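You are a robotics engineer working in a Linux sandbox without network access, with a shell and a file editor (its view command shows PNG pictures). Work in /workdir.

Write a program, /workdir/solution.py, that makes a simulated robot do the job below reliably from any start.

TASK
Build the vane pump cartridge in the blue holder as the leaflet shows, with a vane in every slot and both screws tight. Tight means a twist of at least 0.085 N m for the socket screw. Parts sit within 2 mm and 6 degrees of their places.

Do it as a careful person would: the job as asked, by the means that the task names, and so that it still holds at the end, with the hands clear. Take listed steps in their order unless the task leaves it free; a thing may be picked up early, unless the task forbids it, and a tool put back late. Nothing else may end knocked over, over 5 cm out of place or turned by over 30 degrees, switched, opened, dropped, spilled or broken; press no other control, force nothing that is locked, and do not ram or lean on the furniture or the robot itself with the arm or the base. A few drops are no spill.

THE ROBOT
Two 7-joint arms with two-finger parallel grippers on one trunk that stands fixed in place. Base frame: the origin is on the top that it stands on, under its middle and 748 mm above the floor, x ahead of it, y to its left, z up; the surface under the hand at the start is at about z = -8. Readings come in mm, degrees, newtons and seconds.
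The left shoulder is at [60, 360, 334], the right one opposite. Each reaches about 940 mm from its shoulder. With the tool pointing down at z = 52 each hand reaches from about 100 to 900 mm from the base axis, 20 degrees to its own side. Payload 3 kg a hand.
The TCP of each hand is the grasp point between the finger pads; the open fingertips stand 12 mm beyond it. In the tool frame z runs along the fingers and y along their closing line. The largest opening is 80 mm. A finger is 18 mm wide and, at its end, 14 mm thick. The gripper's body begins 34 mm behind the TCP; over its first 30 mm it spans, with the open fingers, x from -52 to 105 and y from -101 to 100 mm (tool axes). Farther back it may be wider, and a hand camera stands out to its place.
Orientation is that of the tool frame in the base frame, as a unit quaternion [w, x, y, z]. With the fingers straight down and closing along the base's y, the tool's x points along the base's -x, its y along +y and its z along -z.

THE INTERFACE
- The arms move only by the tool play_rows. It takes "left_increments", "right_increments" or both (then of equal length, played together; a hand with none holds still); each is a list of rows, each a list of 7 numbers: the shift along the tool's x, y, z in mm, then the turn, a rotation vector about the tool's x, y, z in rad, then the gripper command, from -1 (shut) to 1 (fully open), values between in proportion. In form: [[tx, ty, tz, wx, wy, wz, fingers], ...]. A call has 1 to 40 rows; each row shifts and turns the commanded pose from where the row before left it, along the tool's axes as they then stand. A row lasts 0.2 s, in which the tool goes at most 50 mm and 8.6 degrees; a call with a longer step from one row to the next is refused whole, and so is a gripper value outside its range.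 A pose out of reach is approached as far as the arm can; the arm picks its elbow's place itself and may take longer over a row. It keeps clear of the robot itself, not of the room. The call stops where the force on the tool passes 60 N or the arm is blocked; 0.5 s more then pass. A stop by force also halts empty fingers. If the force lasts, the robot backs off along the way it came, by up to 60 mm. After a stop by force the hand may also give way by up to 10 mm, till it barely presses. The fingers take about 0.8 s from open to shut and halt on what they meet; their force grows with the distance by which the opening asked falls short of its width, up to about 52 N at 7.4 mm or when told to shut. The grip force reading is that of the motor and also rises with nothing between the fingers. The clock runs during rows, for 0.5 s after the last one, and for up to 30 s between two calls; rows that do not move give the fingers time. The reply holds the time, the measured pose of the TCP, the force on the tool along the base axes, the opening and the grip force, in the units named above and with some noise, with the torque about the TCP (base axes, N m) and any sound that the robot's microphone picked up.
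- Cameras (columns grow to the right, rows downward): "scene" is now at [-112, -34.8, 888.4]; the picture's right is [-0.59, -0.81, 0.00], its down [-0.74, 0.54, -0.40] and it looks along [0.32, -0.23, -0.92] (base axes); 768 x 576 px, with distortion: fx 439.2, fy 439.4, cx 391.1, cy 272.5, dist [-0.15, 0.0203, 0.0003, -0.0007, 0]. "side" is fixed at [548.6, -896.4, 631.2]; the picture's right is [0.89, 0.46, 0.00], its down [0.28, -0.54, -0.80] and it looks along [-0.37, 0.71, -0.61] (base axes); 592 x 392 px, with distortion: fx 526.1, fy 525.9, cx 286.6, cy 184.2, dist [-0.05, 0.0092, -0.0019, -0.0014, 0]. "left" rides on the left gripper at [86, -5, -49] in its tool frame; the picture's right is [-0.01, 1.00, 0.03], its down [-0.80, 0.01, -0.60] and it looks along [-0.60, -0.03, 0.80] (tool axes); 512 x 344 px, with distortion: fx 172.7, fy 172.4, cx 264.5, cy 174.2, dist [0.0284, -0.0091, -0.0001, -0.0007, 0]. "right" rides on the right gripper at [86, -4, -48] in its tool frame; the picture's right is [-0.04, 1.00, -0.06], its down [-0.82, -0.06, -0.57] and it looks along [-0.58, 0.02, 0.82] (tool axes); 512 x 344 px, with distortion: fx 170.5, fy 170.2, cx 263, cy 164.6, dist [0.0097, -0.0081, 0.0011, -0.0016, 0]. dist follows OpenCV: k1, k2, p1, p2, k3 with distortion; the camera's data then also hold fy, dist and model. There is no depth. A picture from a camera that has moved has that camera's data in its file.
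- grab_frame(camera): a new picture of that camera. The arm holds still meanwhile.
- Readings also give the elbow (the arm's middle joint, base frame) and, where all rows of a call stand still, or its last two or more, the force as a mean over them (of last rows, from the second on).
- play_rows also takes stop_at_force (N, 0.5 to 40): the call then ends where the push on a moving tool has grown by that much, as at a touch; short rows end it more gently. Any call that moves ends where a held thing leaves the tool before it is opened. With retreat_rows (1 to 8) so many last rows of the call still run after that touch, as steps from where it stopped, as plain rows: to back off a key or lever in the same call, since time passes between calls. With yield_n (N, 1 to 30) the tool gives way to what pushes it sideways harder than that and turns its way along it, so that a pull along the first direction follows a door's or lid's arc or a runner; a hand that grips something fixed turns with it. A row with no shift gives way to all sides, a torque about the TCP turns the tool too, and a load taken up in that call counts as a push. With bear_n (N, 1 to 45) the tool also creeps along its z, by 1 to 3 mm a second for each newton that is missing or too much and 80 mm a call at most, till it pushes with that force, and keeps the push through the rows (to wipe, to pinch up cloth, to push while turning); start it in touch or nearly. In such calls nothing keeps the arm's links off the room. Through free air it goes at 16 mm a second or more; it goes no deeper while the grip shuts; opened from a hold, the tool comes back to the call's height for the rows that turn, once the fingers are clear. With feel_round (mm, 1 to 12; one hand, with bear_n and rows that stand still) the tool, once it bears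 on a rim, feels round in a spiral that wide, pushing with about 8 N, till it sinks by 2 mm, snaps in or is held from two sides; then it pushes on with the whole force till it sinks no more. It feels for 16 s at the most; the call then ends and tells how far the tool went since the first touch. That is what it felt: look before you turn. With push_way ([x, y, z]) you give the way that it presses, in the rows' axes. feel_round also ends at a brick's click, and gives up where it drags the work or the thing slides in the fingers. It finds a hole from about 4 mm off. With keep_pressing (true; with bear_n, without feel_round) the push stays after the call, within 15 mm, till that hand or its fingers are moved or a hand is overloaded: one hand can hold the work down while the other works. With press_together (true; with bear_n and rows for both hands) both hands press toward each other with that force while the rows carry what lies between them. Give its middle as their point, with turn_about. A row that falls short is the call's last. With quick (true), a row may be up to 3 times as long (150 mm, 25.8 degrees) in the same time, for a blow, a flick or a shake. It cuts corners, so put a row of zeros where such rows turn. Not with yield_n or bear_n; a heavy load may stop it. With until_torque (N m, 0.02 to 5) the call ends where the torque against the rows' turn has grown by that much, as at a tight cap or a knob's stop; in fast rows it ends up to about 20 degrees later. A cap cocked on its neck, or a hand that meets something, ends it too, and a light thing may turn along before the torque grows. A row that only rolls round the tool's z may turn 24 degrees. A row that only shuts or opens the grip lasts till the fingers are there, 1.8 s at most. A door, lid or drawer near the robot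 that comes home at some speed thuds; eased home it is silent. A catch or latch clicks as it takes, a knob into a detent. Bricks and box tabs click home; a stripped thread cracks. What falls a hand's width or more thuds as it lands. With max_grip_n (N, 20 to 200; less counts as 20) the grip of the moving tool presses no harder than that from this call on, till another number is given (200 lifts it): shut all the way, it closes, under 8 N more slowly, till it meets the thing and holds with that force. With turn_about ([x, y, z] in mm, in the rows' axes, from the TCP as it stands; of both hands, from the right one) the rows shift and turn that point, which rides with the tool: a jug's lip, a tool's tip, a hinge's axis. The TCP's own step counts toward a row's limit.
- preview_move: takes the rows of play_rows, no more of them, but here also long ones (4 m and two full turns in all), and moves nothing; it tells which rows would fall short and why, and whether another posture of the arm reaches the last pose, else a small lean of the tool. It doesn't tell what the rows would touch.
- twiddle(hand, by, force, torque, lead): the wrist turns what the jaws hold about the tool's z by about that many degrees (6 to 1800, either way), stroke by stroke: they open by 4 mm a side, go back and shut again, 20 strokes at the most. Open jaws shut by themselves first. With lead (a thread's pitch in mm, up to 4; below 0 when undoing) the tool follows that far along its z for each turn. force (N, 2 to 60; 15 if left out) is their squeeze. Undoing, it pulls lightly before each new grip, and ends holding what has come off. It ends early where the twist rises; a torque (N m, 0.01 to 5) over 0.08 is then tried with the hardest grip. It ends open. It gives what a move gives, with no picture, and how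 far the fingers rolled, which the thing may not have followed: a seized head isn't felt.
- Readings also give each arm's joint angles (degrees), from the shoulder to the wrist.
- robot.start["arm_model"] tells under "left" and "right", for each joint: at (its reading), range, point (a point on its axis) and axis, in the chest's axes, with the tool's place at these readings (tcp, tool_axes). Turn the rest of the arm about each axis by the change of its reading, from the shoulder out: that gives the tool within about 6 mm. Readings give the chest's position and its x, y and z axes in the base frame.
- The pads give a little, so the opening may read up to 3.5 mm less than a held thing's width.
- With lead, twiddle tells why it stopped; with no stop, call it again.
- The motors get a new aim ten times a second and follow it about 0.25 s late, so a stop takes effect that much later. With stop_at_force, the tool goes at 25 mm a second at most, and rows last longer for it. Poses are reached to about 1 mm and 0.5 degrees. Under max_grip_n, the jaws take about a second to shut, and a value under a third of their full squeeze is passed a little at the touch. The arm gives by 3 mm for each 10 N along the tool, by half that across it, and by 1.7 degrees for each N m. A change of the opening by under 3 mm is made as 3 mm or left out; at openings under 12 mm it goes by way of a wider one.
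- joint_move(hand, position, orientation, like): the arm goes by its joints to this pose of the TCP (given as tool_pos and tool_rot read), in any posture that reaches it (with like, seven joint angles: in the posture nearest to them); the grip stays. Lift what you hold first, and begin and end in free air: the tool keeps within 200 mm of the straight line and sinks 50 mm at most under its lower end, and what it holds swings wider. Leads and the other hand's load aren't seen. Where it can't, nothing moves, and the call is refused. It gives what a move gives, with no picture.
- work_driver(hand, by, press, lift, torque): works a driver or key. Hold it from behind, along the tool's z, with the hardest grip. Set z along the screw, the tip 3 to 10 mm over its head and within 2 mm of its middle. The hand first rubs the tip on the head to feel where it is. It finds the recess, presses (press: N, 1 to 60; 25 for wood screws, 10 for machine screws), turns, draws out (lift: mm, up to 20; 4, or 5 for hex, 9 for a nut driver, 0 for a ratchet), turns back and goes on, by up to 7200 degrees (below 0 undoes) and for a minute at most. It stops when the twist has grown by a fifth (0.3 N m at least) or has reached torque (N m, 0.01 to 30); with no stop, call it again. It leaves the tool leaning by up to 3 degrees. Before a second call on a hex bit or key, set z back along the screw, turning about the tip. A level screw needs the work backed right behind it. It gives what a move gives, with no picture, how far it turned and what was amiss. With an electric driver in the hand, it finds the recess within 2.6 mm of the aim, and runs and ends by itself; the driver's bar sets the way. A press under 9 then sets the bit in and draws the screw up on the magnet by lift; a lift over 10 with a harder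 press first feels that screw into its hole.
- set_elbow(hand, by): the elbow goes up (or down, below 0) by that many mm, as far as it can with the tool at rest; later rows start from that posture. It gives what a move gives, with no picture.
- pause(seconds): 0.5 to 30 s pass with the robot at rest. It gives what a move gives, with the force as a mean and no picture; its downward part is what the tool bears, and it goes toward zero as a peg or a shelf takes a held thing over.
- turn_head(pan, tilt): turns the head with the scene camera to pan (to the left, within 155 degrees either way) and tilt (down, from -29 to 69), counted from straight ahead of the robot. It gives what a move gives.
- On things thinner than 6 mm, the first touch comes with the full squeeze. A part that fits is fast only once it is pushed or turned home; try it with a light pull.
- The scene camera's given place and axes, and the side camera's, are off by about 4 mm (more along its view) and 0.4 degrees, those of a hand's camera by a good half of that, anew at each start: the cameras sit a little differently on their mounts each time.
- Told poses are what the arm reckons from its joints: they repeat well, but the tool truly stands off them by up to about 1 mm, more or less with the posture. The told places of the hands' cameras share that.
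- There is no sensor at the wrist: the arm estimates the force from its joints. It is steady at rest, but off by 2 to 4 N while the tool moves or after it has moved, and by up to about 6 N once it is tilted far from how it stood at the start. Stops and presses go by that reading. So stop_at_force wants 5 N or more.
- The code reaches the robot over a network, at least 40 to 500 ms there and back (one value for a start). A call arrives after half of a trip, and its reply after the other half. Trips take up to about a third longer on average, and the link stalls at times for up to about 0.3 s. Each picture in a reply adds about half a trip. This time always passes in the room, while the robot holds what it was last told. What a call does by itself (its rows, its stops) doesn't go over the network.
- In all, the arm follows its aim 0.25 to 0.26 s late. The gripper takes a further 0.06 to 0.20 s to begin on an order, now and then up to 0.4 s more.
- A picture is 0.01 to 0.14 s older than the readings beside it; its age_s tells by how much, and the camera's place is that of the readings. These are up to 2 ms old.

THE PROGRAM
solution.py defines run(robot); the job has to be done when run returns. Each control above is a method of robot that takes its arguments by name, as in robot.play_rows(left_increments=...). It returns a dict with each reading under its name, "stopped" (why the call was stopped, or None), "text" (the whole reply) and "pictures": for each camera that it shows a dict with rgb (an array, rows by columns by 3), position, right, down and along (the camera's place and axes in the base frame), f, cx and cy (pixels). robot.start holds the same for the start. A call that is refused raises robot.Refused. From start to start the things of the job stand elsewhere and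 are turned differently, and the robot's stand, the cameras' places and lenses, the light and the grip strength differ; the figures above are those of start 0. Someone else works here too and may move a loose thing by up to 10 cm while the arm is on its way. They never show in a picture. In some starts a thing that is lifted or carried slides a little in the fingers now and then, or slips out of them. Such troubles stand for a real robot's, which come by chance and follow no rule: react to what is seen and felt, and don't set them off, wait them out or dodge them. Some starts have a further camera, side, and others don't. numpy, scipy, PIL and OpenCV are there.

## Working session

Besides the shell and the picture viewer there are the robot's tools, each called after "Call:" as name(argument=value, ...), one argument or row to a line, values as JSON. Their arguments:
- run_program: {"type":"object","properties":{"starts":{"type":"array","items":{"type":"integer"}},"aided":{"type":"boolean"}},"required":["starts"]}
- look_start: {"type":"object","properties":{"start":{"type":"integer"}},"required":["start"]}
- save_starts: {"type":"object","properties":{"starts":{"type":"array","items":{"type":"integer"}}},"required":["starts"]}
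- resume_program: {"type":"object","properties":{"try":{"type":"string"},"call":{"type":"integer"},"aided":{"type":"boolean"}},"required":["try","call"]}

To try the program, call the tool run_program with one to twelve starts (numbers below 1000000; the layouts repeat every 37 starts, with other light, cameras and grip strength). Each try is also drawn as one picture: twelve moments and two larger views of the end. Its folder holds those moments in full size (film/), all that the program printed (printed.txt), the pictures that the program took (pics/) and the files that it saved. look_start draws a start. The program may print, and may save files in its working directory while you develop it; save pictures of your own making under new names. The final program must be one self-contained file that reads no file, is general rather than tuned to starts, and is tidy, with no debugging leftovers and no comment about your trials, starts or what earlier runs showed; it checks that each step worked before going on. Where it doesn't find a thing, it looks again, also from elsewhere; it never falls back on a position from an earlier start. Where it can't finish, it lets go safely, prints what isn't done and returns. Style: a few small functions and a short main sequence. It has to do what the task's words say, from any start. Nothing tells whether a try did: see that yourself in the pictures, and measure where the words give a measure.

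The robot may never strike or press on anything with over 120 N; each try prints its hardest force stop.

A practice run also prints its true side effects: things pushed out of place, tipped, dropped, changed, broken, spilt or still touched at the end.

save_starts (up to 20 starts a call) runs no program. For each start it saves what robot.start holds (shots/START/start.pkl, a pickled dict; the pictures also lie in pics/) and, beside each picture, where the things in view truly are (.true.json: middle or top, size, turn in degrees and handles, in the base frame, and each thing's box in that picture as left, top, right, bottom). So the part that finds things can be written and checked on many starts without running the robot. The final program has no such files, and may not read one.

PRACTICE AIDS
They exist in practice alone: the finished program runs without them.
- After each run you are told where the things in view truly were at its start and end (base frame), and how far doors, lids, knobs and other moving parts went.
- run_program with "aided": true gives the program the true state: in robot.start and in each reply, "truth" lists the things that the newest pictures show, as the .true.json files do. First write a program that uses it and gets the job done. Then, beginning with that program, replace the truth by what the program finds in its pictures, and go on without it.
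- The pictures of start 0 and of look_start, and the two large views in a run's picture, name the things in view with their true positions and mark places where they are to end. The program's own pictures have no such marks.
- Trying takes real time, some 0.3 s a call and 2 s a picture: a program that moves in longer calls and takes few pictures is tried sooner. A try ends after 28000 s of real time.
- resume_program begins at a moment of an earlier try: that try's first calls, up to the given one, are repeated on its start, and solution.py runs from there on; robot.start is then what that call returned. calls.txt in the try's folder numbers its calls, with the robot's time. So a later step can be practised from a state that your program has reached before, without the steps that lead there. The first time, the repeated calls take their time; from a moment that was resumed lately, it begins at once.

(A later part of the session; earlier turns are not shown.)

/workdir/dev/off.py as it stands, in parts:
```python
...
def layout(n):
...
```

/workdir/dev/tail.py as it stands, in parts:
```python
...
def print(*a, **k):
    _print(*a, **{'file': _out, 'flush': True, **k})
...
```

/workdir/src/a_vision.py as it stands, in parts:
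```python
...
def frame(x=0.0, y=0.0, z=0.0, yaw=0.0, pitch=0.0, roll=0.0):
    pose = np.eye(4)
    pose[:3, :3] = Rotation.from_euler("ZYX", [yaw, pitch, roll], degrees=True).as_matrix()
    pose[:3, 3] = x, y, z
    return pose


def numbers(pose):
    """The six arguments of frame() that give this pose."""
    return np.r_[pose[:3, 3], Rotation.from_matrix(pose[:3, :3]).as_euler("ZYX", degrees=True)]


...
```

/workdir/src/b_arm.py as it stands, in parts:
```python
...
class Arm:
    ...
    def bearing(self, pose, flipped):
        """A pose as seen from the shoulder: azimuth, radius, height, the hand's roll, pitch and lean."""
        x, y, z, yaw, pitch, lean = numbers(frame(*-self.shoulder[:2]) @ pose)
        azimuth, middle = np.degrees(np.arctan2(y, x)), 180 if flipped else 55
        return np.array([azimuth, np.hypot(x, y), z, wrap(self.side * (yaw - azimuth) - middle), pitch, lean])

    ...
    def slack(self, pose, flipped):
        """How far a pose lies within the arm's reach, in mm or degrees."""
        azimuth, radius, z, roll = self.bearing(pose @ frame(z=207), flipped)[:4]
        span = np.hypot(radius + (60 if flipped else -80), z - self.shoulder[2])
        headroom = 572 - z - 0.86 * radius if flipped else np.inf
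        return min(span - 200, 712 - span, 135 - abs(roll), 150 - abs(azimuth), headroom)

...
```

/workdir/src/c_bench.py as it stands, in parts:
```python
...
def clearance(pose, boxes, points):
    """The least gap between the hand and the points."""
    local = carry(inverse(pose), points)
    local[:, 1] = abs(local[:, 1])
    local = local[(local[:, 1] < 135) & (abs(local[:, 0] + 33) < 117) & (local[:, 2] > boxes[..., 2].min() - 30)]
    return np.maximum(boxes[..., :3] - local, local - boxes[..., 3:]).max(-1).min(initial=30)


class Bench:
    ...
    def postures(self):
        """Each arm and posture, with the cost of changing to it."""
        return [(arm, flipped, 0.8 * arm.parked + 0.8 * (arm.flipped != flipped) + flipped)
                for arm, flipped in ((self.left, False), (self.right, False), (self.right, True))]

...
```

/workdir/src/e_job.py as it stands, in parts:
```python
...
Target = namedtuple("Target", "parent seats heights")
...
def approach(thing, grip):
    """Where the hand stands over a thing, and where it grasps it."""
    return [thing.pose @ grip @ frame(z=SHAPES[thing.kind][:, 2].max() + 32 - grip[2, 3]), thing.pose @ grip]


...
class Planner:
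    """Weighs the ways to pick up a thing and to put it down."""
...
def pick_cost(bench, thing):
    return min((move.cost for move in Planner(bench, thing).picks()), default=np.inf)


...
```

```bash
cd /workdir; cat src/e_job.py; cat dev/mk.sh dev/st.sh dev/sum.sh
```

```text
# ---------------------------------------------------------------- moving parts

# How a part is held. height: the TCP over its foot; width: between the pads; turn: the step between the hand's
# possible turns on it; symmetry: the step between its own possible turns in a seat.
Handling = namedtuple("Handling", "height width turn symmetry")
HANDLING = {"port plate": Handling(17, 60, 15, 360), "dowel": Handling(42, 5, 15, 15),
            "rotor": Handling(20, 36.8, 22.5, 90), "cam ring": Handling(18, 60, 15, 180),
            "vane": Handling(25, 3, 180, 180), "pressure plate": Handling(14, 60, 15, 180),
            "screw": Handling(48, 10, 15, 15), "key": Handling(74, 17, 180, 360)}
ROOM = 12  # how much wider than a part the fingers open

# Where a part goes: one of the seats on a parent. Heights over the seat: where it is clear of everything, where it
# meets a rim (any number of these), and where it is let go.
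Target = namedtuple("Target", "parent seats heights")
Move = namedtuple("Move", "cost arm flipped grip")


def approach(thing, grip):
    """Where the hand stands over a thing, and where it grasps it."""
    return [thing.pose @ grip @ frame(z=SHAPES[thing.kind][:, 2].max() + 32 - grip[2, 3]), thing.pose @ grip]


def seat_pose(target, seat):
    return target.parent.pose @ seat if target.parent else seat


class Planner:
    """Weighs the ways to pick up a thing and to put it down."""

    def __init__(self, bench, thing):
        self.bench, self.thing, self.how = bench, thing, HANDLING[thing.kind]
        self.points, self.known = bench.obstacles(thing), {}
        self.boxes = hand_boxes(self.how.width, self.how.width + ROOM)

    def cost(self, arm, flipped, poses):
        key = arm, flipped, (poses[-1].round(2) + 0.0).tobytes()
            self.known[key] = flipped + self.bench.strain(arm, flipped, poses, self.boxes, self.points)
            if self.known[key] < np.inf:
                overhead = [poses[0] @ frame(x=46)]
                self.known[key] += min(3, self.bench.strain(arm, flipped, overhead, self.boxes, self.points))

    def picks(self, pitches=(0,)):
        grips = [frame(0, 0, self.how.height + abs(pitch) / 12, turn, pitch)
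                 for turn in np.arange(0, 360, self.how.turn) for pitch in pitches]
        moves = [Move(change + 4 * (1 - grip[2, 2]) + self.cost(arm, flipped, approach(self.thing, grip)), arm, flipped, grip)
                 for grip in grips for arm, flipped, change in self.bench.postures()]
        return sorted((move for move in moves if move.cost < np.inf), key=lambda move: move.cost)

    def best_seat(self, move, target):
        """The cost, posture and seat with which a picked thing is put down most easily."""
        taken = [other.seat for other in self.bench.things.values()
                 if other.kind == self.thing.kind and other.parent is target.parent and other is not self.thing]
        seats = [seat @ frame(yaw=spin) for seat in target.seats if all(distance(seat, other) > 3 for other in taken)
                 for spin in range(0, 360, self.how.symmetry if target.parent else 45)]
        return min(((2 * (flipped != move.flipped) + self.cost(move.arm, flipped, [
            raised(seat_pose(target, seat) @ move.grip, target.heights[end]) for end in (0, -1)]), flipped, seat)
            for seat in seats for flipped in {False, move.arm is self.bench.right}), key=lambda choice: choice[0])

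    def best_move(self, target, pitches=(0,)):
        picks = self.picks(pitches)[:40 if target.parent else 6]
        moves = [move._replace(cost=move.cost + self.best_seat(move, target)[0]) for move in picks]
        return min((move for move in moves if move.cost < np.inf), key=lambda move: move.cost, default=None)


def free_spots(bench, thing):
    """The places on the table, near the holder, that have the most room round them."""
    points, holder = bench.obstacles(thing), bench.things["holder"].pose
    spots = [frame(x, y, bench.table) for x in range(170, 421, 25) for y in range(-250, 201, 25)]

    def room(spot):
        gaps = length(points[:, :2] - spot[:2, 3], axis=1) - np.clip(points[:, 2] - bench.table, 0, 70)
        return min(gaps.min(), 60) - 0.05 * distance(spot, holder)

    return Target(None, sorted(spots, key=room)[-3:], (25, 0))


def fetch(bench, thing, target, pitches=(0,), lift=True):
    """Picks up a thing so that it can be put on the target. It first looks, till plan and picture agree."""
    for _ in range(5):
        move = Planner(bench, thing).best_move(target, pitches)
        print('plan', thing.kind, move and (round(move.cost, 1), move.arm.name, move.flipped, numbers(move.grip)[3:5]))  # DEV
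        if move is None:
            if thing.parent or not target.parent:
                break
            spots = free_spots(bench, thing)
            fetch(bench, thing, spots, (-25, -15, 0, 15, 30, 45))
            place(bench, thing, spots)
            continue
        arm, before, root = move.arm, thing.pose, thing.parent or thing
        bench.engage(arm, move.flipped)
        arm.opening = HANDLING[thing.kind].width + ROOM
        view = bench.look_at(arm, approach(thing, move.grip)[0])
        root.seat = locate(view, root.kind, root.pose)
        if thing.kind == "port plate" != which_plate(view, thing.pose):
            other = bench.things["pressure plate"]
            thing.seat, other.seat = other.seat, thing.seat
        if distance(before, thing.pose) < 6 and abs(numbers(inverse(before) @ thing.pose)[3]) < 6:
            return pick(bench, arm, thing, move.grip, lift)
    raise Missing(f"no hand can take the {thing.kind}")


def pick(bench, arm, thing, grip, lift):
    above, grasp = approach(thing, grip)
    near = above @ frame(z=-14)
    if not arm.reaches([above, grasp]):
        bench.give_up(arm, grasp)
    arm.move(above, near)
    arm.settle(near, 1.5)
    if arm.touch(grasp, 10) and distance(grasp, arm.pose) > 3:
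        raise Missing(f"the fingers met something on their way to the {thing.kind}")
    arm.settle(grasp, 0.8)
    arm.grasp(thing, HANDLING[thing.kind].width)
    if lift:
        arm.move(raised(above, 4), step=12)
    return arm


def lower(arm, home, heights):
    """Lowers the load past each rim, feeling for the way in where it catches. Tells whether it got past them all."""
    def height():
        return (arm.pose - home)[2, 3]

    arm.touch(raised(home, heights[1] + 2))
    for rim, floor in zip(heights[1:-1], [*np.add(heights[2:-1], 2), heights[-1] - 1]):
        arm.settle(raised(home, max(rim + 2, height())), 0.3, -arm.load.seat[2, 3])
        for force, radius in ((8, 3), (14, 5)):
            if arm.touch(raised(home, floor) if radius == 3 else raised(arm.pose, floor - height()), force) and height() > rim - 2:
                arm.press(10, feel_round=radius)
            print(' down', rim, numbers(inverse(home) @ arm.pose)[:4])  # DEV
            if height() < floor + 2.5:
                break
        if height() > max(rim - 3, floor + 2.5):
            return False
    return True


def place(bench, thing, target):
    arm, grip = thing.parent, inverse(thing.seat)
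    cost, flipped, seat = Planner(bench, thing).best_seat(Move(0, arm, arm.flipped, grip), target)
    if cost == np.inf:
        raise Trouble(f"the {thing.kind} cannot be brought to its place")
    bench.engage(arm, flipped)
    over = raised(seat_pose(target, seat) @ grip, target.heights[0])
    if target.parent:
        aim(bench, bench.look_at(arm, over), target.parent)
        in_hand(bench, thing)  # DEV
    home = seat_pose(target, seat) @ grip
    over = raised(home, target.heights[0])
    bench.travel(arm, over)
    if not target.parent:
        arm.touch(raised(home, -3))
    elif not lower(arm, home, target.heights):
        arm.move(over, step=12)
        raise Trouble(f"the {thing.kind} does not go into its place")
    if thing.kind == "dowel":
        press_home(arm, home)
    arm.release(target.parent, seat)
    arm.move(over if target.parent else arm.pose @ frame(z=40), step=20)
    if thing.kind == "dowel":
        feel_top(arm, thing)
    if thing.kind in EDGES and target.parent:
        view = bench.look_at(arm, over)
        print(' free z', numbers(inverse(thing.pose) @ fit(view, EDGES[thing.kind], thing.pose, (0, 1, 2, 3))[0])[:4])  # DEV
        if refresh(view, thing) < 0.4:
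            raise Trouble(f"the {thing.kind} is not seen in its place")
    elif thing.kind == "vane": bench.look_at(arm, over)  # DEV


def aim(bench, view, parent):
    """Corrects the pose of what a part goes into, as the camera of the hand at work sees it."""
    if parent.kind.endswith("block"):
        parent.seat = locate(view, parent.kind, parent.pose)
    else:
        for mark in dict.fromkeys([bench.things["holder"], parent]):
            refresh(view, mark)


def press_home(arm, home):
    for force in (15, 30, 45):
        if (arm.pose - home)[2, 3] > 0.7:
            arm.press(force)
            arm.settle(at_height(home, arm.pose[2, 3]), 0.5)
            print(' press', force, numbers(inverse(home) @ arm.pose)[:4])  # DEV


def feel_top(arm, dowel):
    """Feels with the shut fingers whether a dowel is all the way in, and pushes it on if not."""
    over, top = arm.pose, at_height(arm.pose, dowel.points[:, 2].max() + 12)
    arm.set_fingers(0)
    arm.move(raised(top, 16))
    arm.touch(raised(top, -2))
    print(' top', (arm.pose - top)[2, 3])  # DEV
    if (arm.pose - top)[2, 3] > 0.8:
        arm.press(45)
        print(' top', (arm.pose - top)[2, 3])  # DEV
    arm.move(over)


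# ---------------------------------------------------------------- the job

def persist(bench, step, *arguments):
    """Does a step, and after trouble backs off, finds what has moved, and tries again."""
    misses = 0
    for tries_left in range(7, -1, -1):
        try:
            return step(bench, *arguments)
        except Trouble as trouble:
            if not tries_left:
                raise
            print(f"trying again: {trouble}")
            for arm in (bench.left, bench.right):
                if not arm.parked and arm.pose[2, 3] < bench.table + 70:
                    arm.move(arm.pose @ frame(z=36), step=12)
            if any(thing.fallen for thing in bench.things.values()): raise  # DEV
            if isinstance(trouble, Missing):
                misses += 1
                survey(bench, [name for name in list(EDGES)[1:] if not bench.things[name].parent], misses > 1)


def install(bench, thing, target):
    if thing.parent is not target.parent:
        if not isinstance(thing.parent, Arm):
            fetch(bench, thing, target)
        place(bench, thing, target)
        mark_state(bench, thing)  # DEV


def roomy_place(bench, vanes):
    """The nearest place to which the vane block can slide so that the hands get at all its vanes."""
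    block, start, handle = vanes[0].parent, vanes[0].parent.pose, vanes[-1].pose
    others = bench.obstacles(block, *vanes)
    others, outline_box = others[others[:, 2] < bench.table + 32], np.array([[[-70, -33, -10, 70, 33, 40]]])
    least = min(clearance(start, outline_box, others) - 1, 10)
    slides = [(0, 0, 0), *product(range(20, 141, 20), range(0, 360, 30), (0, -25, 25, -50, 50))]
    best = np.inf, start
    for way, heading, turn in sorted(slides, key=lambda slide: slide[0] + abs(slide[2])):
        poses = [frame(*polar(share * way, heading)) @ handle @ frame(yaw=share * turn) @ inverse(vanes[-1].seat)
                 for share in (0.25, 0.5, 0.75, 1)]
        effort = (way > 0) * 2 + (way + abs(turn)) / 30
        if effort < best[0] - 2 and all(clearance(pose, outline_box, others) > least for pose in poses):
            block.seat = poses[-1]
            best = min(best, (effort + max(pick_cost(bench, vane) for vane in vanes), poses[-1]), key=lambda b: b[0])
    block.seat = start
    return best[1]


def pick_cost(bench, thing):
    return min((move.cost for move in Planner(bench, thing).picks()), default=np.inf)


def slide_block(bench, vane, goal):
    """Slides the vane block over the table, by one of its vanes."""
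    block, seat = vane.parent, vane.seat
    if distance(block.pose, goal) > 12:
        arm = fetch(bench, vane, Target(Thing(block.kind, goal), [seat], (30, 0)), lift=False)
        ends = [arm.pose, at_height(goal @ seat @ inverse(vane.seat), arm.pose[2, 3])]
        arm.move(*arm.path([arm.bearing(pose, arm.flipped) for pose in ends]), stop_at_force=15)
        block.seat = at_height(upright(vane.pose @ inverse(seat)), bench.table)
        arm.release(block, seat)
        arm.move(raised(arm.pose, 32), step=12)


def fill_slots(bench):
    """Puts in the vanes. If the arm's base hides some, their block is slid out, and back before the last one."""
    things, target = bench.things, Target(bench.things["rotor"], [frame(*polar(14.2, a), 0, a) for a in SLOT_ANGLES], (48, 24, 21))
    vanes = sorted((thing for thing in things.values() if thing.parent is things["vane block"]),
                   key=lambda vane: length(vane.pose[:3, 3] - bench.left.shoulder))
    if not vanes: return  # DEV
    handle = min(vanes, key=lambda vane: pick_cost(bench, vane))
    vanes.sort(key=lambda vane: vane is handle)
    start, roomy = things["vane block"].pose, roomy_place(bench, vanes)
    print('roomy', numbers(inverse(start) @ roomy)[:4])  # DEV
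    persist(bench, slide_block, handle, roomy)
    for vane in vanes:
        if vane is handle and distance(start, roomy) > 12:
            persist(bench, slide_block, handle, start)
        persist(bench, install, vane, target)


def tighten(bench, screw):
    key, plate = bench.things["key"], bench.things["pressure plate"]
    target = Target(screw, [frame(z=51)], (26, 13))
    arm = key.parent if isinstance(key.parent, Arm) else fetch(bench, key, target)
    _, flipped, seat = Planner(bench, key).best_seat(Move(0, arm, arm.flipped, inverse(key.seat)), target)
    bench.engage(arm, flipped)
    aim(bench, bench.look_at(arm, raised(screw.pose @ seat @ inverse(key.seat), 26)), plate)
    in_hand(bench, key)  # DEV
    head = screw.pose @ seat @ inverse(key.seat)
    bench.travel(arm, raised(head, 26))
    mark_state(bench, screw)  # DEV
    arm.touch(raised(head, -3), 6)
    start = at_height(head, arm.pose[2, 3] + 7)
    arm.move(start)
    arm.settle(start, 0.5, 76)
    tight = 0
    for _ in range(10):
        reply = arm.note(bench.robot.work_driver(hand=arm.name, by=7200, press=10, lift=5, torque=0.25))
        print(' driven', numbers(inverse(head) @ arm.pose))  # DEV
        arm.move(upright(arm.pose @ frame(z=-76)) @ frame(z=76))
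        tight = tight + 1 if "twist" in str(reply["stopped"]) else 0
        if tight > 1 and reply["turned"] < 30 or "recess" in str(reply["stopped"]):
            break
    arm.move(at_height(arm.pose, head[2, 3] + 26), step=6)
    mark_state(bench, screw)  # DEV
    if tight < 2:
        raise Trouble("a screw is not tight")


def build(bench):
    things = bench.things

    def put(name, parent, seats, *heights):
        persist(bench, install, things[name], Target(things[parent], seats, heights))

    put("port plate", "holder", [frame(z=12)], 60, 44, 11, 0)
    for name in ("dowel 1", "dowel 2"):
        put(name, "port plate", [frame(*hole) for hole in DOWEL_HOLES], 62, 14, 9)
    put("rotor", "holder", [frame(z=26)], 48, 30, 0)
    put("cam ring", "port plate", [frame(z=14)], 48, 32, 0)
    fill_slots(bench)
    put("pressure plate", "cam ring", [frame(z=24)], 24, 8, 0)
    for name in ("screw 1", "screw 2"):
        put(name, "pressure plate", [frame(*hole, -33) for hole in SCREW_HOLES], 75, 45, 11)
    for name in ("screw 1", "screw 2"):
        persist(bench, tighten, things[name])
    put("key", "pin block", [frame(KEY_SEAT, 0, 5, 90)], 40, 22, 0)


def run(robot):
    bench = Bench(robot)
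    if not restore(bench):  # DEV
        find_everything(bench)
        mark_state(bench, None)  # DEV
    build(bench)
#!/bin/bash
cd /workdir; cat src/[a-z]_*.py > solution.py; [ "$1" = final ] || cat dev/tail.py $1 >> solution.py; python3 -c "import ast;ast.parse(open('solution.py').read())"; wc -l solution.py
#!/bin/bash
# st.sh RUN N : embed saved state for resuming
cd /workdir; python3 -c "
import glob
f=glob.glob('runs/%03d_*/s%04d.pkl'%($1,$2))[0]
open('solution.py','a').write('\nSTATE=%r\nSTATE_N=$2\n'%open(f,'rb').read())"
#!/bin/bash
for d in /workdir/runs/$(printf %03d $1)_*; do echo $d; grep -E "${2:-plan|TRUE|felt|Trouble|Error|INHAND|seated False}" $d/out.txt | sed -E 's/ +/ /g;s/([0-9]\.[0-9])[0-9]+/\1/g;s/\(False, False\)//' | cut -c1-100 | tr '\n' '|' | sed -E 's/\|(#[0-9]+)*plan/\n/g'; echo; grep "'stopped'" $d/log.txt | grep -v "the force on\|it sank" | sed -E "s/^([0-9]+) .*'stopped': ([^;]*).*/\1 \2/" | cut -c1-120 | head -5; done
```

```bash
cd /workdir; cat dev/tail.py dev/sim.py dev/off.py
```

```text
# ================= dev only
import pickle, time, sys, traceback
np.set_printoptions(suppress=True, precision=1, linewidth=200)
_run = run
class _R:
    def __init__(s, r):
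        s._r = r; s.start = r.start; s.Refused = r.Refused; s.n = 0; s.log = open('log.txt', 'w'); s.truth = None
    def __getattr__(s, k):
        f = getattr(s._r, k)
        def g(**a):
            s.n += 1
            r = f(**a)
            h = 'left' if 'left_increments' in a or a.get('hand') == 'left' else 'right'
            o = {x: (len(y) if x.endswith('increments') else y) for x, y in a.items()}
            extra = {x: y for x, y in r.items() if not x.startswith(('left_', 'right_', 'chest', 'head', 'pictures', 'text', 'clock', 'truth', 'left joints', 'right joints')) and y is not None}
            print(s.n, r.get('clock'), k, o, *[r.get(h + x, '') for x in ('_tool_pos', '_force', '_width', '_joint angles')], extra, r['text'][:300] if k == 'preview_move' else '', file=s.log, flush=True)
            if 'feel_round' in a or k in ('work_driver', 'twiddle'): print('  #%d' % s.n, k, (r['stopped'] or '')[-110:][:60], r.get('turned'))
            if r.get('heard'): print('  #%d HEARD' % s.n, r['heard'])
            if r.get('truth'): s.truth = r['truth']
            s.last = r
            return r
        return g
_look = Arm.look
def _look2(self):
    v = _look(self)
    r = self.robot
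    pickle.dump(dict(r.last, camera=v.camera, hand=self.pose, width=self.width, things={k: t.pose for k, t in _B[0].things.items()}), open('v%04d.pkl' % r.n, 'wb'))
    print('#%d' % r.n, end='')
    return v
Arm.look = _look2
_B = []
_init = Bench.__init__
def _init2(self, robot):
    if STATE:
        self.robot = robot
        for n in ('left', 'right'):
            a = Arm.__new__(Arm); a.robot = robot; a.name = n; setattr(self, n, a)
    else:
        _init(self, robot)
    _B.append(self)
Bench.__init__ = _init2
def run(robot):
    t = time.process_time()
    r = _R(robot)
    try:
        _run(r)
    except Exception:
        print(traceback.format_exc()[-1500:])
    print('calls', r.n, 'cpu', round(time.process_time() - t))

STATE = None
def mark_state(b, thing):
    r = b.robot
    names = {id(t): k for k, t in [*b.things.items(), ('left', b.left), ('right', b.right)]}
    arms = {a.name: {k: names.get(id(v)) if k == 'load' else v for k, v in vars(a).items() if k != 'robot'} for a in (b.left, b.right)}
    pickle.dump(dict(arms=arms, bench={k: v for k, v in vars(b).items() if k not in ('robot', 'left', 'right', 'things', 'dead_ends')},
                     things={k: dict(vars(t), parent=names.get(id(t.parent))) for k, t in b.things.items()}), open('s%04d.pkl' % r.n, 'wb'))
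    if r.truth and thing:
        c = thing.pose[:3, 3]; key = thing.kind.split()[0]
        t = min([t for t in r.truth if key in t['name']] or [None], key=lambda t: t and length(t['centre'][:2] - c[:2]))
        if t: print(' TRUE', r.n, np.array(t['centre'][:2]) - c[:2], round(t['foot_top_z'][0] - c[2], 1), t['tilt'])
def restore(b):
    if not STATE: return False
    d = pickle.loads(STATE)
    vars(b).update(d['bench'], dead_ends=[])
    b.things = {k: Thing(t['kind'], t['seat']) for k, t in d['things'].items()}
    for a in (b.left, b.right): vars(a).update(d['arms'][a.name]); a.load = b.things.get(a.load)
    for k, t in d['things'].items(): vars(b.things[k]).update(t, parent=dict(b.things, left=b.left, right=b.right).get(t['parent']))
    b.robot.n = STATE_N
    return True
_print = print
_out = open('out.txt', 'w')
def print(*a, **k):
    _print(*a, **{'file': _out, 'flush': True, **k})
def in_hand(b, thing):
    r = b.robot
    if r.truth:
        c = carry(thing.pose, [0, 0, SHAPES[thing.kind][:, 2].max() / 2]); key = thing.kind.split()[0]
        t = min([t for t in r.truth if key in t['name']] or [None], key=lambda t: t and length(t['centre'] - c))
        if t: print(' INHAND', (np.array(t['centre']) - c) @ thing.parent.pose[:3, :3], t['tilt'])
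# offline dry run of build() with perfect arms and vision
from off import *
import off,traceback,io,contextlib
G=vars(off)
def dry(n,verbose=False):
    b=layout(n);st={'routes':0}
    class R:
        def set_elbow(s,**k): return None
        def work_driver(s,**k): return dict(stopped='twist',turned=0)
    b.robot=R()
    def move(s,*path,**k):
        s.pose=path[-1].copy();s.width=s.hold if s.load else s.opening;return True
    def grasp(s,thing,width):
        s.width=width;s.opening=0;seat=inverse(s.pose)@thing.pose;s.load,s.hold,thing.parent,thing.seat=thing,width,s,seat
    def tp(s,pose,like): s.pose=pose;print('FLIP')
    Arm.move=move;Arm.grasp=grasp;Arm.reaches=lambda s,p:True;Arm.take_posture=tp;Arm.look=lambda s:None
    note=Arm.note;Arm.note=lambda s,r:r
    G.update(locate=lambda v,n,g:g,refresh=lambda v,t:1,which_plate=lambda v,p:'port plate',in_hand=lambda *a:0,mark_state=lambda *a:0,fit=lambda v,e,p,f:(p,1),survey=lambda *a:0)
    for a in (b.left,b.right): a.park();a.joints=[0]*7
    o=io.StringIO();t=time.time()
    with contextlib.redirect_stdout(o):
        try: build(b)
        except Trouble as e: print('FAIL',e)
        except Exception: print('FAIL',traceback.format_exc()[-600:].replace('\n',' '))
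    Arm.note=note
    L=o.getvalue().splitlines()
    if verbose: print('\n'.join(l for l in L if l[0]!=' '))
    seq=''.join(('!'+l.split()[1][:2] if l.endswith('None') else 'L' if 'left' in l else 'F' if 'True' in l else 'R') if l.startswith('plan') else '~' if l=='FLIP' else '' for l in L)
    print(n,f'{time.time()-t:.0f}s',seq,*dict.fromkeys(l for l in L if l.startswith(('FAIL','trying')) or l.startswith('roomy') and any(c in l for c in '123456789')),flush=True)
if __name__=='__main__':
    for n in map(int,sys.argv[1:]): dry(n,len(sys.argv)==2)
# offline: load src + a saved state
import glob,pickle,sys,json,time
exec(''.join(open(f).read() for f in sorted(glob.glob('/workdir/src/[a-z]_*.py'))))
np.set_printoptions(suppress=True,precision=1,linewidth=170)
class Mock:
    Refused=RuntimeError
    def __init__(s,n): s.start=pickle.load(open(f'/workdir/shots/{n%37}/start.pkl','rb'))
def load(run,n):
    f=glob.glob(f'/workdir/runs/{run}*/s{n:04d}.pkl')[0]
    b=Bench(Mock(int(f.split('start')[1].split('/')[0])));d=pickle.load(open(f,'rb'))
    vars(b).update(d['bench'])
    for a in (b.left,b.right): vars(a).update(d['arms'][a.name])
    b.things={k:Thing(t['kind'],t['seat']) for k,t in d['things'].items()}
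    for k,t in d['things'].items(): vars(b.things[k]).update(t,parent=b.things.get(t['parent']))
    return b
TN={'port plate':'notched port plate','pressure plate':'hubbed pressure plate','cam ring':'cam ring','rotor':'slotted rotor'}
def layout(n):
    b=Bench(Mock(n));lf,found=pickle.load(open(f'/workdir/shots/{n}/coarse.pkl','rb'));T=json.load(open(f'/workdir/shots/{n}/all.json'))
    b.table=z=[t for t in T if t['name']=='cam ring'][0]['foot_top_z'][0]
    if lf:
        leaflet,width=lf;b.fixtures = carry(leaflet, [width * ([u, 0, 0] + v * LEAFLET_UP) for u in np.linspace(-0.52, 0.52, 22) for v in np.linspace(0, 1.03, 16)])
    th=b.things
    for k,P in found.items(): th[k]=Thing(k,at_height(P,z))
    for k,v in TN.items():
        t=[t for t in T if t['name']==v][0];th[k].seat=frame(*t['centre'][:2],z,t['yaw'])
    V=[t for t in T if t['name']=='vane']
    if len(V)==8: th['vane block'].seat=frame(*np.mean([t['centre'][:2] for t in V],0),z,V[0]['yaw']-90)
    D=np.mean([t['centre'][:2] for t in T if t['name']=='dowel pin'],0);S=np.mean([t['centre'][:2] for t in T if t['name']=='socket screw'],0)
    u=unit(S-D)
    if (th['pin block'].seat[:2,0]@u)<0: th['pin block'].seat=th['pin block'].seat@frame(yaw=180)
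    for i, (x, y) in enumerate(VANE_SEATS): th[f"vane {i + 1}"] = Thing("vane", frame(x, y, 5, 90), th["vane block"])
    for i in range(2):
        th[f"dowel {i + 1}"] = Thing("dowel", frame(DOWEL_SEATS[i], 0, 5), th["pin block"])
        th[f"screw {i + 1}"] = Thing("screw", frame(SCREW_SEATS[i], 0, 5), th["pin block"])
    th["key"] = Thing("key", frame(KEY_SEAT, 0, 5, 90), th["pin block"])
    return b
```

```bash
cd /workdir; sed -i 's/"port plate": Handling(17, 60/"port plate": Handling(19, 60/' src/e_job.py; cd dev; for p in "0 1 2 3 4 5 6 7 8 9 10 11 12 13 14 15 16 17 18" "19 20 21 22 23 24 25 26 27 28 29 30 31 32 33 34 35 36"; do (OMP_NUM_THREADS=1 timeout 560 python3 sim.py $p | cut -c1-200 > /tmp/sim_$(echo $p | cut -d' ' -f1).txt &) ; done; sleep 300; cat /tmp/sim_*.txt
```

```text
0 6s LLL!roLLLF~FFFFFFR~~L~LR~!ke!ke!ke!ke!ke!ke!ke!ke trying again: no hand can take the key FAIL no hand can take the key
1 5s LLRLLLLLLLLLLLLLRRR roomy [-72.5  33.8   0.   -0. ]
2 2s RRRRRLLLLLLLLLLLLRR roomy [-4.8 19.4  0.   0. ]
3 4s LLLRLLLLLLLLLRLRL
4 1s RRR!ro!ro!ro!ro!ro!ro!ro!ro!ro!ro!ro!ro!ro!ro!ro!ro trying again: no hand can take the rotor FAIL no hand can take the rotor
5 1s LLLRRRRRRRRRRLLLR
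6 1s RRRLLLLLLLLLLRLR!ke!ke!ke!ke!ke!ke!ke!ke trying again: no hand can take the key FAIL no hand can take the key
7 3s LLLLLLF~~RRRRRRLLLL
8 2s RRRRRLLLLLLLLRLR!ke!ke!ke!ke!ke!ke!ke!ke trying again: no hand can take the key FAIL no hand can take the key
9 2s LLL!roLLLRRRRRRRRLLLL
10 3s RRRRRLLLLLLLLLLLLRR roomy [ -6.  -44.2   0.   25. ]
11 1s LLLLLLLLRRRRLLLLL
12 3s LLLL!caLLRRRRRRRLLLRL
13 2s RRRRRLLLLLLLLLLRR
14 3s LLLLLLLLLLLLLLLRLLL roomy [ -5.3 -42.9   0.  -25. ]
15 6s LLLLLLLLRF~~F~~RRLLRL
16 4s RRRRRLLLLLLLLLLLLRR roomy [67.9  2.3  0.  25. ]
17 8s LLLRRRLLLLLLLLLLLLRR trying again: the right hand finds no way to [ 34. 186.  53.] roomy [-10.4 -59.1   0.    0. ]
18 2s LLLLLLLLLLLLLLLRR
19 5s RRRRRLLLLLLLLLLLLRR roomy [56.4 20.5  0.   0. ]
20 3s RRRLLLLLLLLLLLLRR
21 5s RRR!roRRRLLLLLLLLLLRR
22 5s LR~R~~R~~L~F~FFFFFR~~R~~R~F~L~R~R~~R~~~ roomy [-138.3   21.9    0.     0. ]
23 4s LLLRRLLLLLLLLLLLLRL roomy [  8.6 -41.1   0.   25. ]
24 1s LLLLLLRRRRRRLLLRR
25 4s RLLLLLLLLLLLLLLLLL!ke!ke!ke!ke!ke!ke!ke!ke roomy [ 71.9 -92.4   0.   50. ] trying again: no hand can take the key FAIL no hand can take the key
26 3s !poRRRRRRLLLLLLLLLLLLRR roomy [-10.9 -63.6   0.   25. ]
27 2s LLLLL!va!va!va!va!va!va!va!va roomy [ -6.9  25.3   0.  -25. ] trying again: no hand can take the vane FAIL no hand can take the vane
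28 3s LLLLLLLLLLLLLLLLL!sc!sc!sc!sc!sc!sc!sc!sc roomy [109.6  -3.5   0.  -25. ] trying again: no hand can take the screw FAIL no hand can take the screw
29 2s LLLLLLLLLLLF~L~LLLL
30 2s LLLLL!va!va!va!va!va!va!va!va roomy [ 23.6  37.9   0.  -25. ] trying again: no hand can take the vane FAIL no hand can take the vane
31 2s LLLLLLLLLLLLLLLLLLL roomy [-60.   -2.1   0.    0. ]
32 4s LLLLLF~FF~F~R~RRRLLLL
33 4s R~L~L!roLLLLLLLLF~FL~LLLL
34 1s F~L~LLLLLRRRRRRLLLR
35 5s LLLLRLLLLLLLLLLLLRR roomy [ -1.8 -44.5   0.   25. ]
36 3s RRRRRLLLLLLLLLLLLLL roomy [ 20.  -34.6   0.    0. ]
```

View /workdir/start0/pics/000_scene.png

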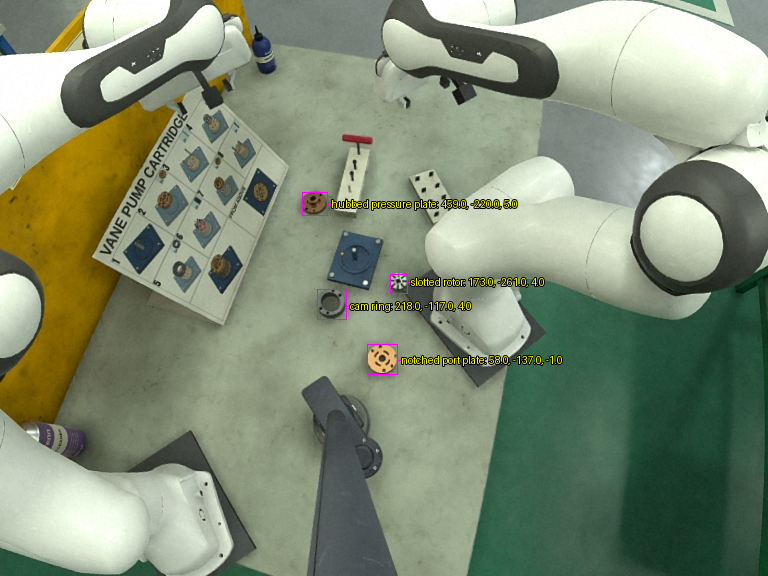

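```bash
cd /workdir/dev; sed -i 's/leaflet,width=lf;b.fixtures =/leaflet,width=lf;b.leaflet_foot=leaflet;b.leaflet =/' off.py
cat > d1.py <<'E'
from off import *
for n in range(37):
    b=layout(n);th=b.things
    for k in ('dowel 1','dowel 2','screw 1','screw 2','port plate','pressure plate','cam ring','rotor'): del th[k]
    k=th['key'];P=Planner(b,k);s=''
    for arm,fl,_ in b.postures():
        for turn in (0,180):
            ps=approach(k,frame(0,0,74,turn))
            s+=' %s%s %4d/%3d'%(arm.name[0],'F' if fl else ' ',min(arm.slack(p,fl) for p in ps),min(clearance(p,P.boxes,P.points) for p in ps))
    h=th['holder'].pose
    s+=' | holder rL %d rR %d'%tuple(a.bearing(h,False)[1] for a in (b.left,b.right))
    print(n,'key rL %d rR %d'%tuple(a.bearing(k.pose,False)[1] for a in (b.left,b.right)),s)
E
python3 d1.py
```

```text
0 key rL 861 rR 441  l   -71/ 30 l   -71/ 30 r   127/ 30 r   -37/ 30 rF -128/ 30 rF -128/ 30 | holder rL 617 rR 258
1 key rL 831 rR 363  l   -41/ 30 l   -41/ 30 r    71/ 30 r    18/ 30 rF  -66/ 30 rF  -66/ 30 | holder rL 587 rR 339
2 key rL 708 rR 367  l    36/ 30 l    53/ 30 r    47/ 30 r    42/ 30 rF  -62/ 30 rF  -62/ 30 | holder rL 463 rR 407
3 key rL 782 rR 480  l   -19/ 30 l     8/ 30 r   114/ 30 r   -24/ 30 rF -167/ 30 rF -167/ 30 | holder rL 498 rR 310
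4 key rL 673 rR 279  l    41/ 30 l    48/ 30 r     0/ 30 r     0/ 30 rF    5/ 30 rF    6/ 30 | holder rL 394 rR 401
5 key rL 797 rR 528  l   -33/ 30 l    -7/ 30 r   131/ 30 r   -41/ 30 rF -207/ 30 rF -207/ 30 | holder rL 557 rR 325
6 key rL 670 rR 411  l   -12/ 30 l    94/ 30 r    92/ 30 r    -2/ 30 rF -102/ 30 rF -102/ 30 | holder rL 418 rR 445
7 key rL 741 rR 544  l   -34/ 30 l    48/ 29 r   128/ 30 r   -38/ 29 rF -219/ 30 rF -219/ 29 | holder rL 599 rR 329
8 key rL 726 rR 361  l   -25/ 30 l    62/ 28 r    81/ 30 r   -21/ 28 rF  -57/ 30 rF  -57/ 28 | holder rL 395 rR 440
9 key rL 761 rR 500  l   -26/ 30 l    28/ 30 r   120/ 30 r   -30/ 30 rF -182/ 30 rF -182/ 30 | holder rL 615 rR 306
10 key rL 760 rR 307  l    28/ 30 l    29/ 30 r    28/ 30 r    28/ 30 rF  -25/ 30 rF  -12/ 30 | holder rL 472 rR 377
11 key rL 765 rR 477  l   -30/ 30 l    24/ 30 r   123/ 30 r   -33/ 30 rF -162/ 30 rF -162/ 30 | holder rL 540 rR 305
12 key rL 749 rR 511  l     5/ 30 l    40/ 30 r    88/ 30 r     1/ 30 rF -190/ 30 rF -190/ 30 | holder rL 573 rR 335
13 key rL 727 rR 342  l    30/ 30 l    59/ 30 r    54/ 30 r    35/ 30 rF  -44/ 30 rF  -44/ 30 | holder rL 445 rR 426
14 key rL 777 rR 426  l   -36/ 30 l    12/ 30 r   129/ 30 r   -39/ 30 rF -117/ 30 rF -117/ 30 | holder rL 523 rR 285
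15 key rL 754 rR 531  l   -15/ 30 l    35/ 30 r   110/ 30 r   -20/ 30 rF -210/ 30 rF -210/ 30 | holder rL 581 rR 332
16 key rL 753 rR 347  l    19/ 30 l    36/ 30 r    67/ 30 r    20/ 30 rF  -46/ 30 rF  -46/ 30 | holder rL 481 rR 403
17 key rL 644 rR 384  l     3/ 30 l    86/ 30 r    72/ 30 r    17/ 30 rF  -83/ 30 rF  -83/ 30 | holder rL 436 rR 343
18 key rL 797 rR 356  l    -7/ 30 l    -7/ 30 r    68/ 30 r    21/ 30 rF  -58/ 30 rF  -58/ 30 | holder rL 535 rR 325
19 key rL 697 rR 344  l    37/ 30 l    52/ 30 r    42/ 30 r    47/ 30 rF  -44/ 30 rF  -44/ 30 | holder rL 419 rR 455
20 key rL 735 rR 303  l    14/ 30 l    53/ 30 r    23/ 30 r    19/ 30 rF  -35/ 30 rF   -7/ 30 | holder rL 483 rR 351
21 key rL 685 rR 356  l    21/ 30 l    68/ 30 r    58/ 30 r    31/ 30 rF  -54/ 30 rF  -54/ 30 | holder rL 467 rR 379
22 key rL 875 rR 324  l   -85/ 30 l   -85/ 30 r    44/ 30 r    16/ 30 rF  -38/ 30 rF  -32/ 30 | holder rL 573 rR 246
23 key rL 692 rR 285  l    31/ 30 l    58/ 30 r     5/ 30 r     5/ 30 rF  -10/ 30 rF    5/ 30 | holder rL 401 rR 415
24 key rL 848 rR 536  l   -58/ 30 l   -58/ 30 r   111/ 30 r   -21/ 30 rF -211/ 30 rF -211/ 30 | holder rL 588 rR 304
25 key rL 766 rR 320  l   -17/ 30 l    23/ 30 r    41/ 30 r   -17/ 30 rF  -22/ 30 rF  -22/ 30 | holder rL 447 rR 388
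26 key rL 729 rR 357  l     1/ 30 l    60/ 30 r    77/ 30 r     5/ 30 rF  -56/ 30 rF  -56/ 30 | holder rL 461 rR 408
27 key rL 820 rR 497  l   -30/ 30 l   -30/ 30 r   110/ 30 r   -20/ 30 rF -179/ 30 rF -179/ 30 | holder rL 617 rR 294
28 key rL 845 rR 304  l   -55/ 30 l   -55/ 30 r    24/ 30 r   -35/ 30 rF  -16/ 30 rF  -16/ 30 | holder rL 556 rR 291
29 key rL 764 rR 467  l   -17/ 30 l    25/ 30 r   111/ 30 r   -21/ 30 rF -157/ 30 rF -157/ 30 | holder rL 563 rR 285
30 key rL 758 rR 226  l    26/  6 l    31/ 30 r   -52/  6 r   -52/ 30 rF  -26/  6 rF   57/ 30 | holder rL 467 rR 329
31 key rL 758 rR 276  l     0/ 30 l    30/ 30 r    -2/ 30 r    -2/ 30 rF  -36/ 30 rF   14/ 30 | holder rL 464 rR 378
32 key rL 789 rR 436  l    -2/ 30 l     0/ 30 r    97/ 30 r    -7/ 30 rF -122/ 30 rF -122/ 30 | holder rL 586 rR 296
33 key rL 702 rR 430  l   -25/ 30 l    87/ 27 r   111/ 30 r   -21/ 27 rF -124/ 30 rF -124/ 27 | holder rL 560 rR 258
34 key rL 815 rR 548  l   -38/ 30 l   -25/ 30 r   118/ 30 r   -28/ 30 rF -224/ 30 rF -224/ 30 | holder rL 608 rR 312
35 key rL 695 rR 363  l     2/ 30 l    87/ 30 r    78/ 30 r    11/ 30 rF  -63/ 30 rF  -63/ 30 | holder rL 446 rR 436
36 key rL 715 rR 271  l    10/ 30 l    74/ 30 r    -7/ 30 r    -7/ 30 rF  -34/ 30 rF   17/ 30 | holder rL 443 rR 392
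```

```bash
cd /workdir; python3 - <<'E'
import re
s=open('src/e_job.py').read()
s=s.replace('target = Target(screw, [frame(z=51)], (26, 13))','target = Target(screw, [frame(z=51, yaw=yaw) for yaw in range(0, 360, 15)], (26, 13))')
open('src/e_job.py','w').write(s)
E
cd dev; cat > d2.py <<'E'
from off import *
def table(b,name,pitches=(0,),step=None):
    k=b.things[name];P=Planner(b,k);how=P.how
    print(name,numbers(k.pose)[:4],'rL %d rR %d'%tuple(a.bearing(k.pose,False)[1] for a in (b.left,b.right)))
    for arm,fl,_ in b.postures():
      for pitch in pitches:
        s=''
        for turn in np.arange(0,360,step or how.turn):
            ps=approach(k,frame(0,0,how.height+abs(pitch)/12,turn,pitch))
            s+=' %4d/%3d'%(min(arm.slack(p,fl) for p in ps),min(clearance(p,P.boxes,P.points) for p in ps))
        print(' ',arm.name[0],'F' if fl else ' ',pitch,s)
if __name__=='__main__':
    table(layout(4),'rotor',(-25,0,30,45),45)
    b=layout(28);table(b,'screw 1',step=30);table(b,'screw 2',step=30)
    for n in (27,30):
        b=layout(n)
        for i in range(8): print(n,i,round(pick_cost(b,b.things[f'vane {i+1}']),1),'rL %d rR %d'%tuple(a.bearing(b.things[f'vane {i+1}'].pose,False)[1] for a in (b.left,b.right)))
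E
python3 d2.py; OMP_NUM_THREADS=1 python3 sim.py 27 | head -12
```

```text
rotor [99. 24. -3. 44.] rL 338 rR 385
  l   -25   -32/-30    3/-31   39/-20   76/ -9   29/ -8  -15/-10    8/-31  -19/-30
  l   0   -42/-18    2/-30   47/-29   66/ -8   66/-18   66/-30   42/-29   -2/-11
  l   30   -30/-10  -24/-10    3/-31   46/-29   53/-31   64/-31   51/-13   13/-11
  l   45   -22/ -3  -29/-10    6/-31   38/-31   49/-31   64/-22   53/ -2   19/  0
  r   -25    27/-30   26/-31   67/-20   78/ -9   42/ -8    6/-10  -31/-31  -20/-30
  r   0    39/-18   65/-30   65/-29   65/ -8   50/-18    5/-30  -39/-29   -5/-11
  r   30    47/-10   64/-10   54/-31   48/-29   48/-31    3/-31  -36/-13    9/-11
  r   45    50/ -3   64/-10   51/-31   41/-31   42/-31    0/-22  -29/ -2   14/  0
  r F -25     5/-30  -38/-31   16/-20  -15/ -9  -68/ -8  -84/-10  -59/-31   -1/-30
  r F 0   -19/-18  -40/-30  -19/-29  -19/ -8  -19/-18  -19/-30  -19/-29  -19/-11
  r F 30   -72/-10  -90/-10  -62/-31    4/-29   50/-31   67/-31   67/-13  -11/-11
  r F 45   -70/ -3  -94/-10  -58/-31   25/-31   42/-31   68/-22   60/ -2    8/  0
screw 1 [ 313.9 -364.6    4.   -58.3] rL 767 rR 253
  l   0    20/ 14   20/ 11    7/ -1  -22/ -1  -37/ -1   -7/  6   20/  6   20/  6   20/ -1   20/ -1   20/ -1   20/ 11
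  r   0   -21/ 14  -21/ 11  -21/ -1  -21/ -1  -21/ -1  -21/  6  -21/  6  -21/  6  -21/ -1  -22/ -1  -37/ -1  -21/ 11
  r F 0    12/ 14  -17/ 11  -42/ -1  -12/ -1   17/ -1   47/  6   59/  6   59/  6   59/ -1   59/ -1   59/ -1   42/ 11
screw 2 [ 331.8 -393.5    4.   -58.3] rL 800 rR 273
  l   0   -12/  5  -12/ -1  -12/ -1  -21/ -1  -38/ -1  -12/ -1  -12/  5  -12/ -1  -12/ -1  -12/ -1  -12/ -1  -12/ -1
  r   0    -2/  5   -2/ -1   -2/ -1   -2/ -1   -2/ -1   -2/ -1   -2/  5   -2/ -1   -2/ -1  -28/ -1  -31/ -1   -2/ -1
  r F 0     6/  5  -23/ -1  -36/ -1   -6/ -1   23/ -1   42/ -1   42/  5   42/ -1   42/ -1   42/ -1   42/ -1   36/ -1
27 0 inf rL 803 rR 411
27 1 inf rL 777 rR 378
27 2 3.1 rL 751 rR 345
27 3 3.1 rL 726 rR 313
27 4 3.8 rL 828 rR 399
27 5 3.8 rL 802 rR 364
27 6 3.3 rL 777 rR 331
27 7 4.2 rL 753 rR 297
30 0 inf rL 603 rR 123
30 1 inf rL 572 rR 158
30 2 inf rL 542 rR 194
30 3 2.7 rL 513 rR 230
30 4 inf rL 585 rR 134
30 5 inf rL 554 rR 167
30 6 inf rL 522 rR 201
30 7 5.4 rL 492 rR 236
plan port plate (np.float64(8.2), 'left', False, array([120.,   0.]))
plan dowel (np.float64(1.6), 'left', False, array([-45.,   0.]))
plan dowel (np.float64(2.1), 'left', False, array([-135.,    0.]))
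plan rotor (np.float64(4.5), 'left', False, array([112.5,   0. ]))
plan cam ring (np.float64(5.7), 'left', False, array([15.,  0.]))
roomy [ -6.9  25.3   0.  -25. ]
plan vane None
trying again: no hand can take the vane
plan vane None
trying again: no hand can take the vane
plan vane None
trying again: no hand can take the vane
```

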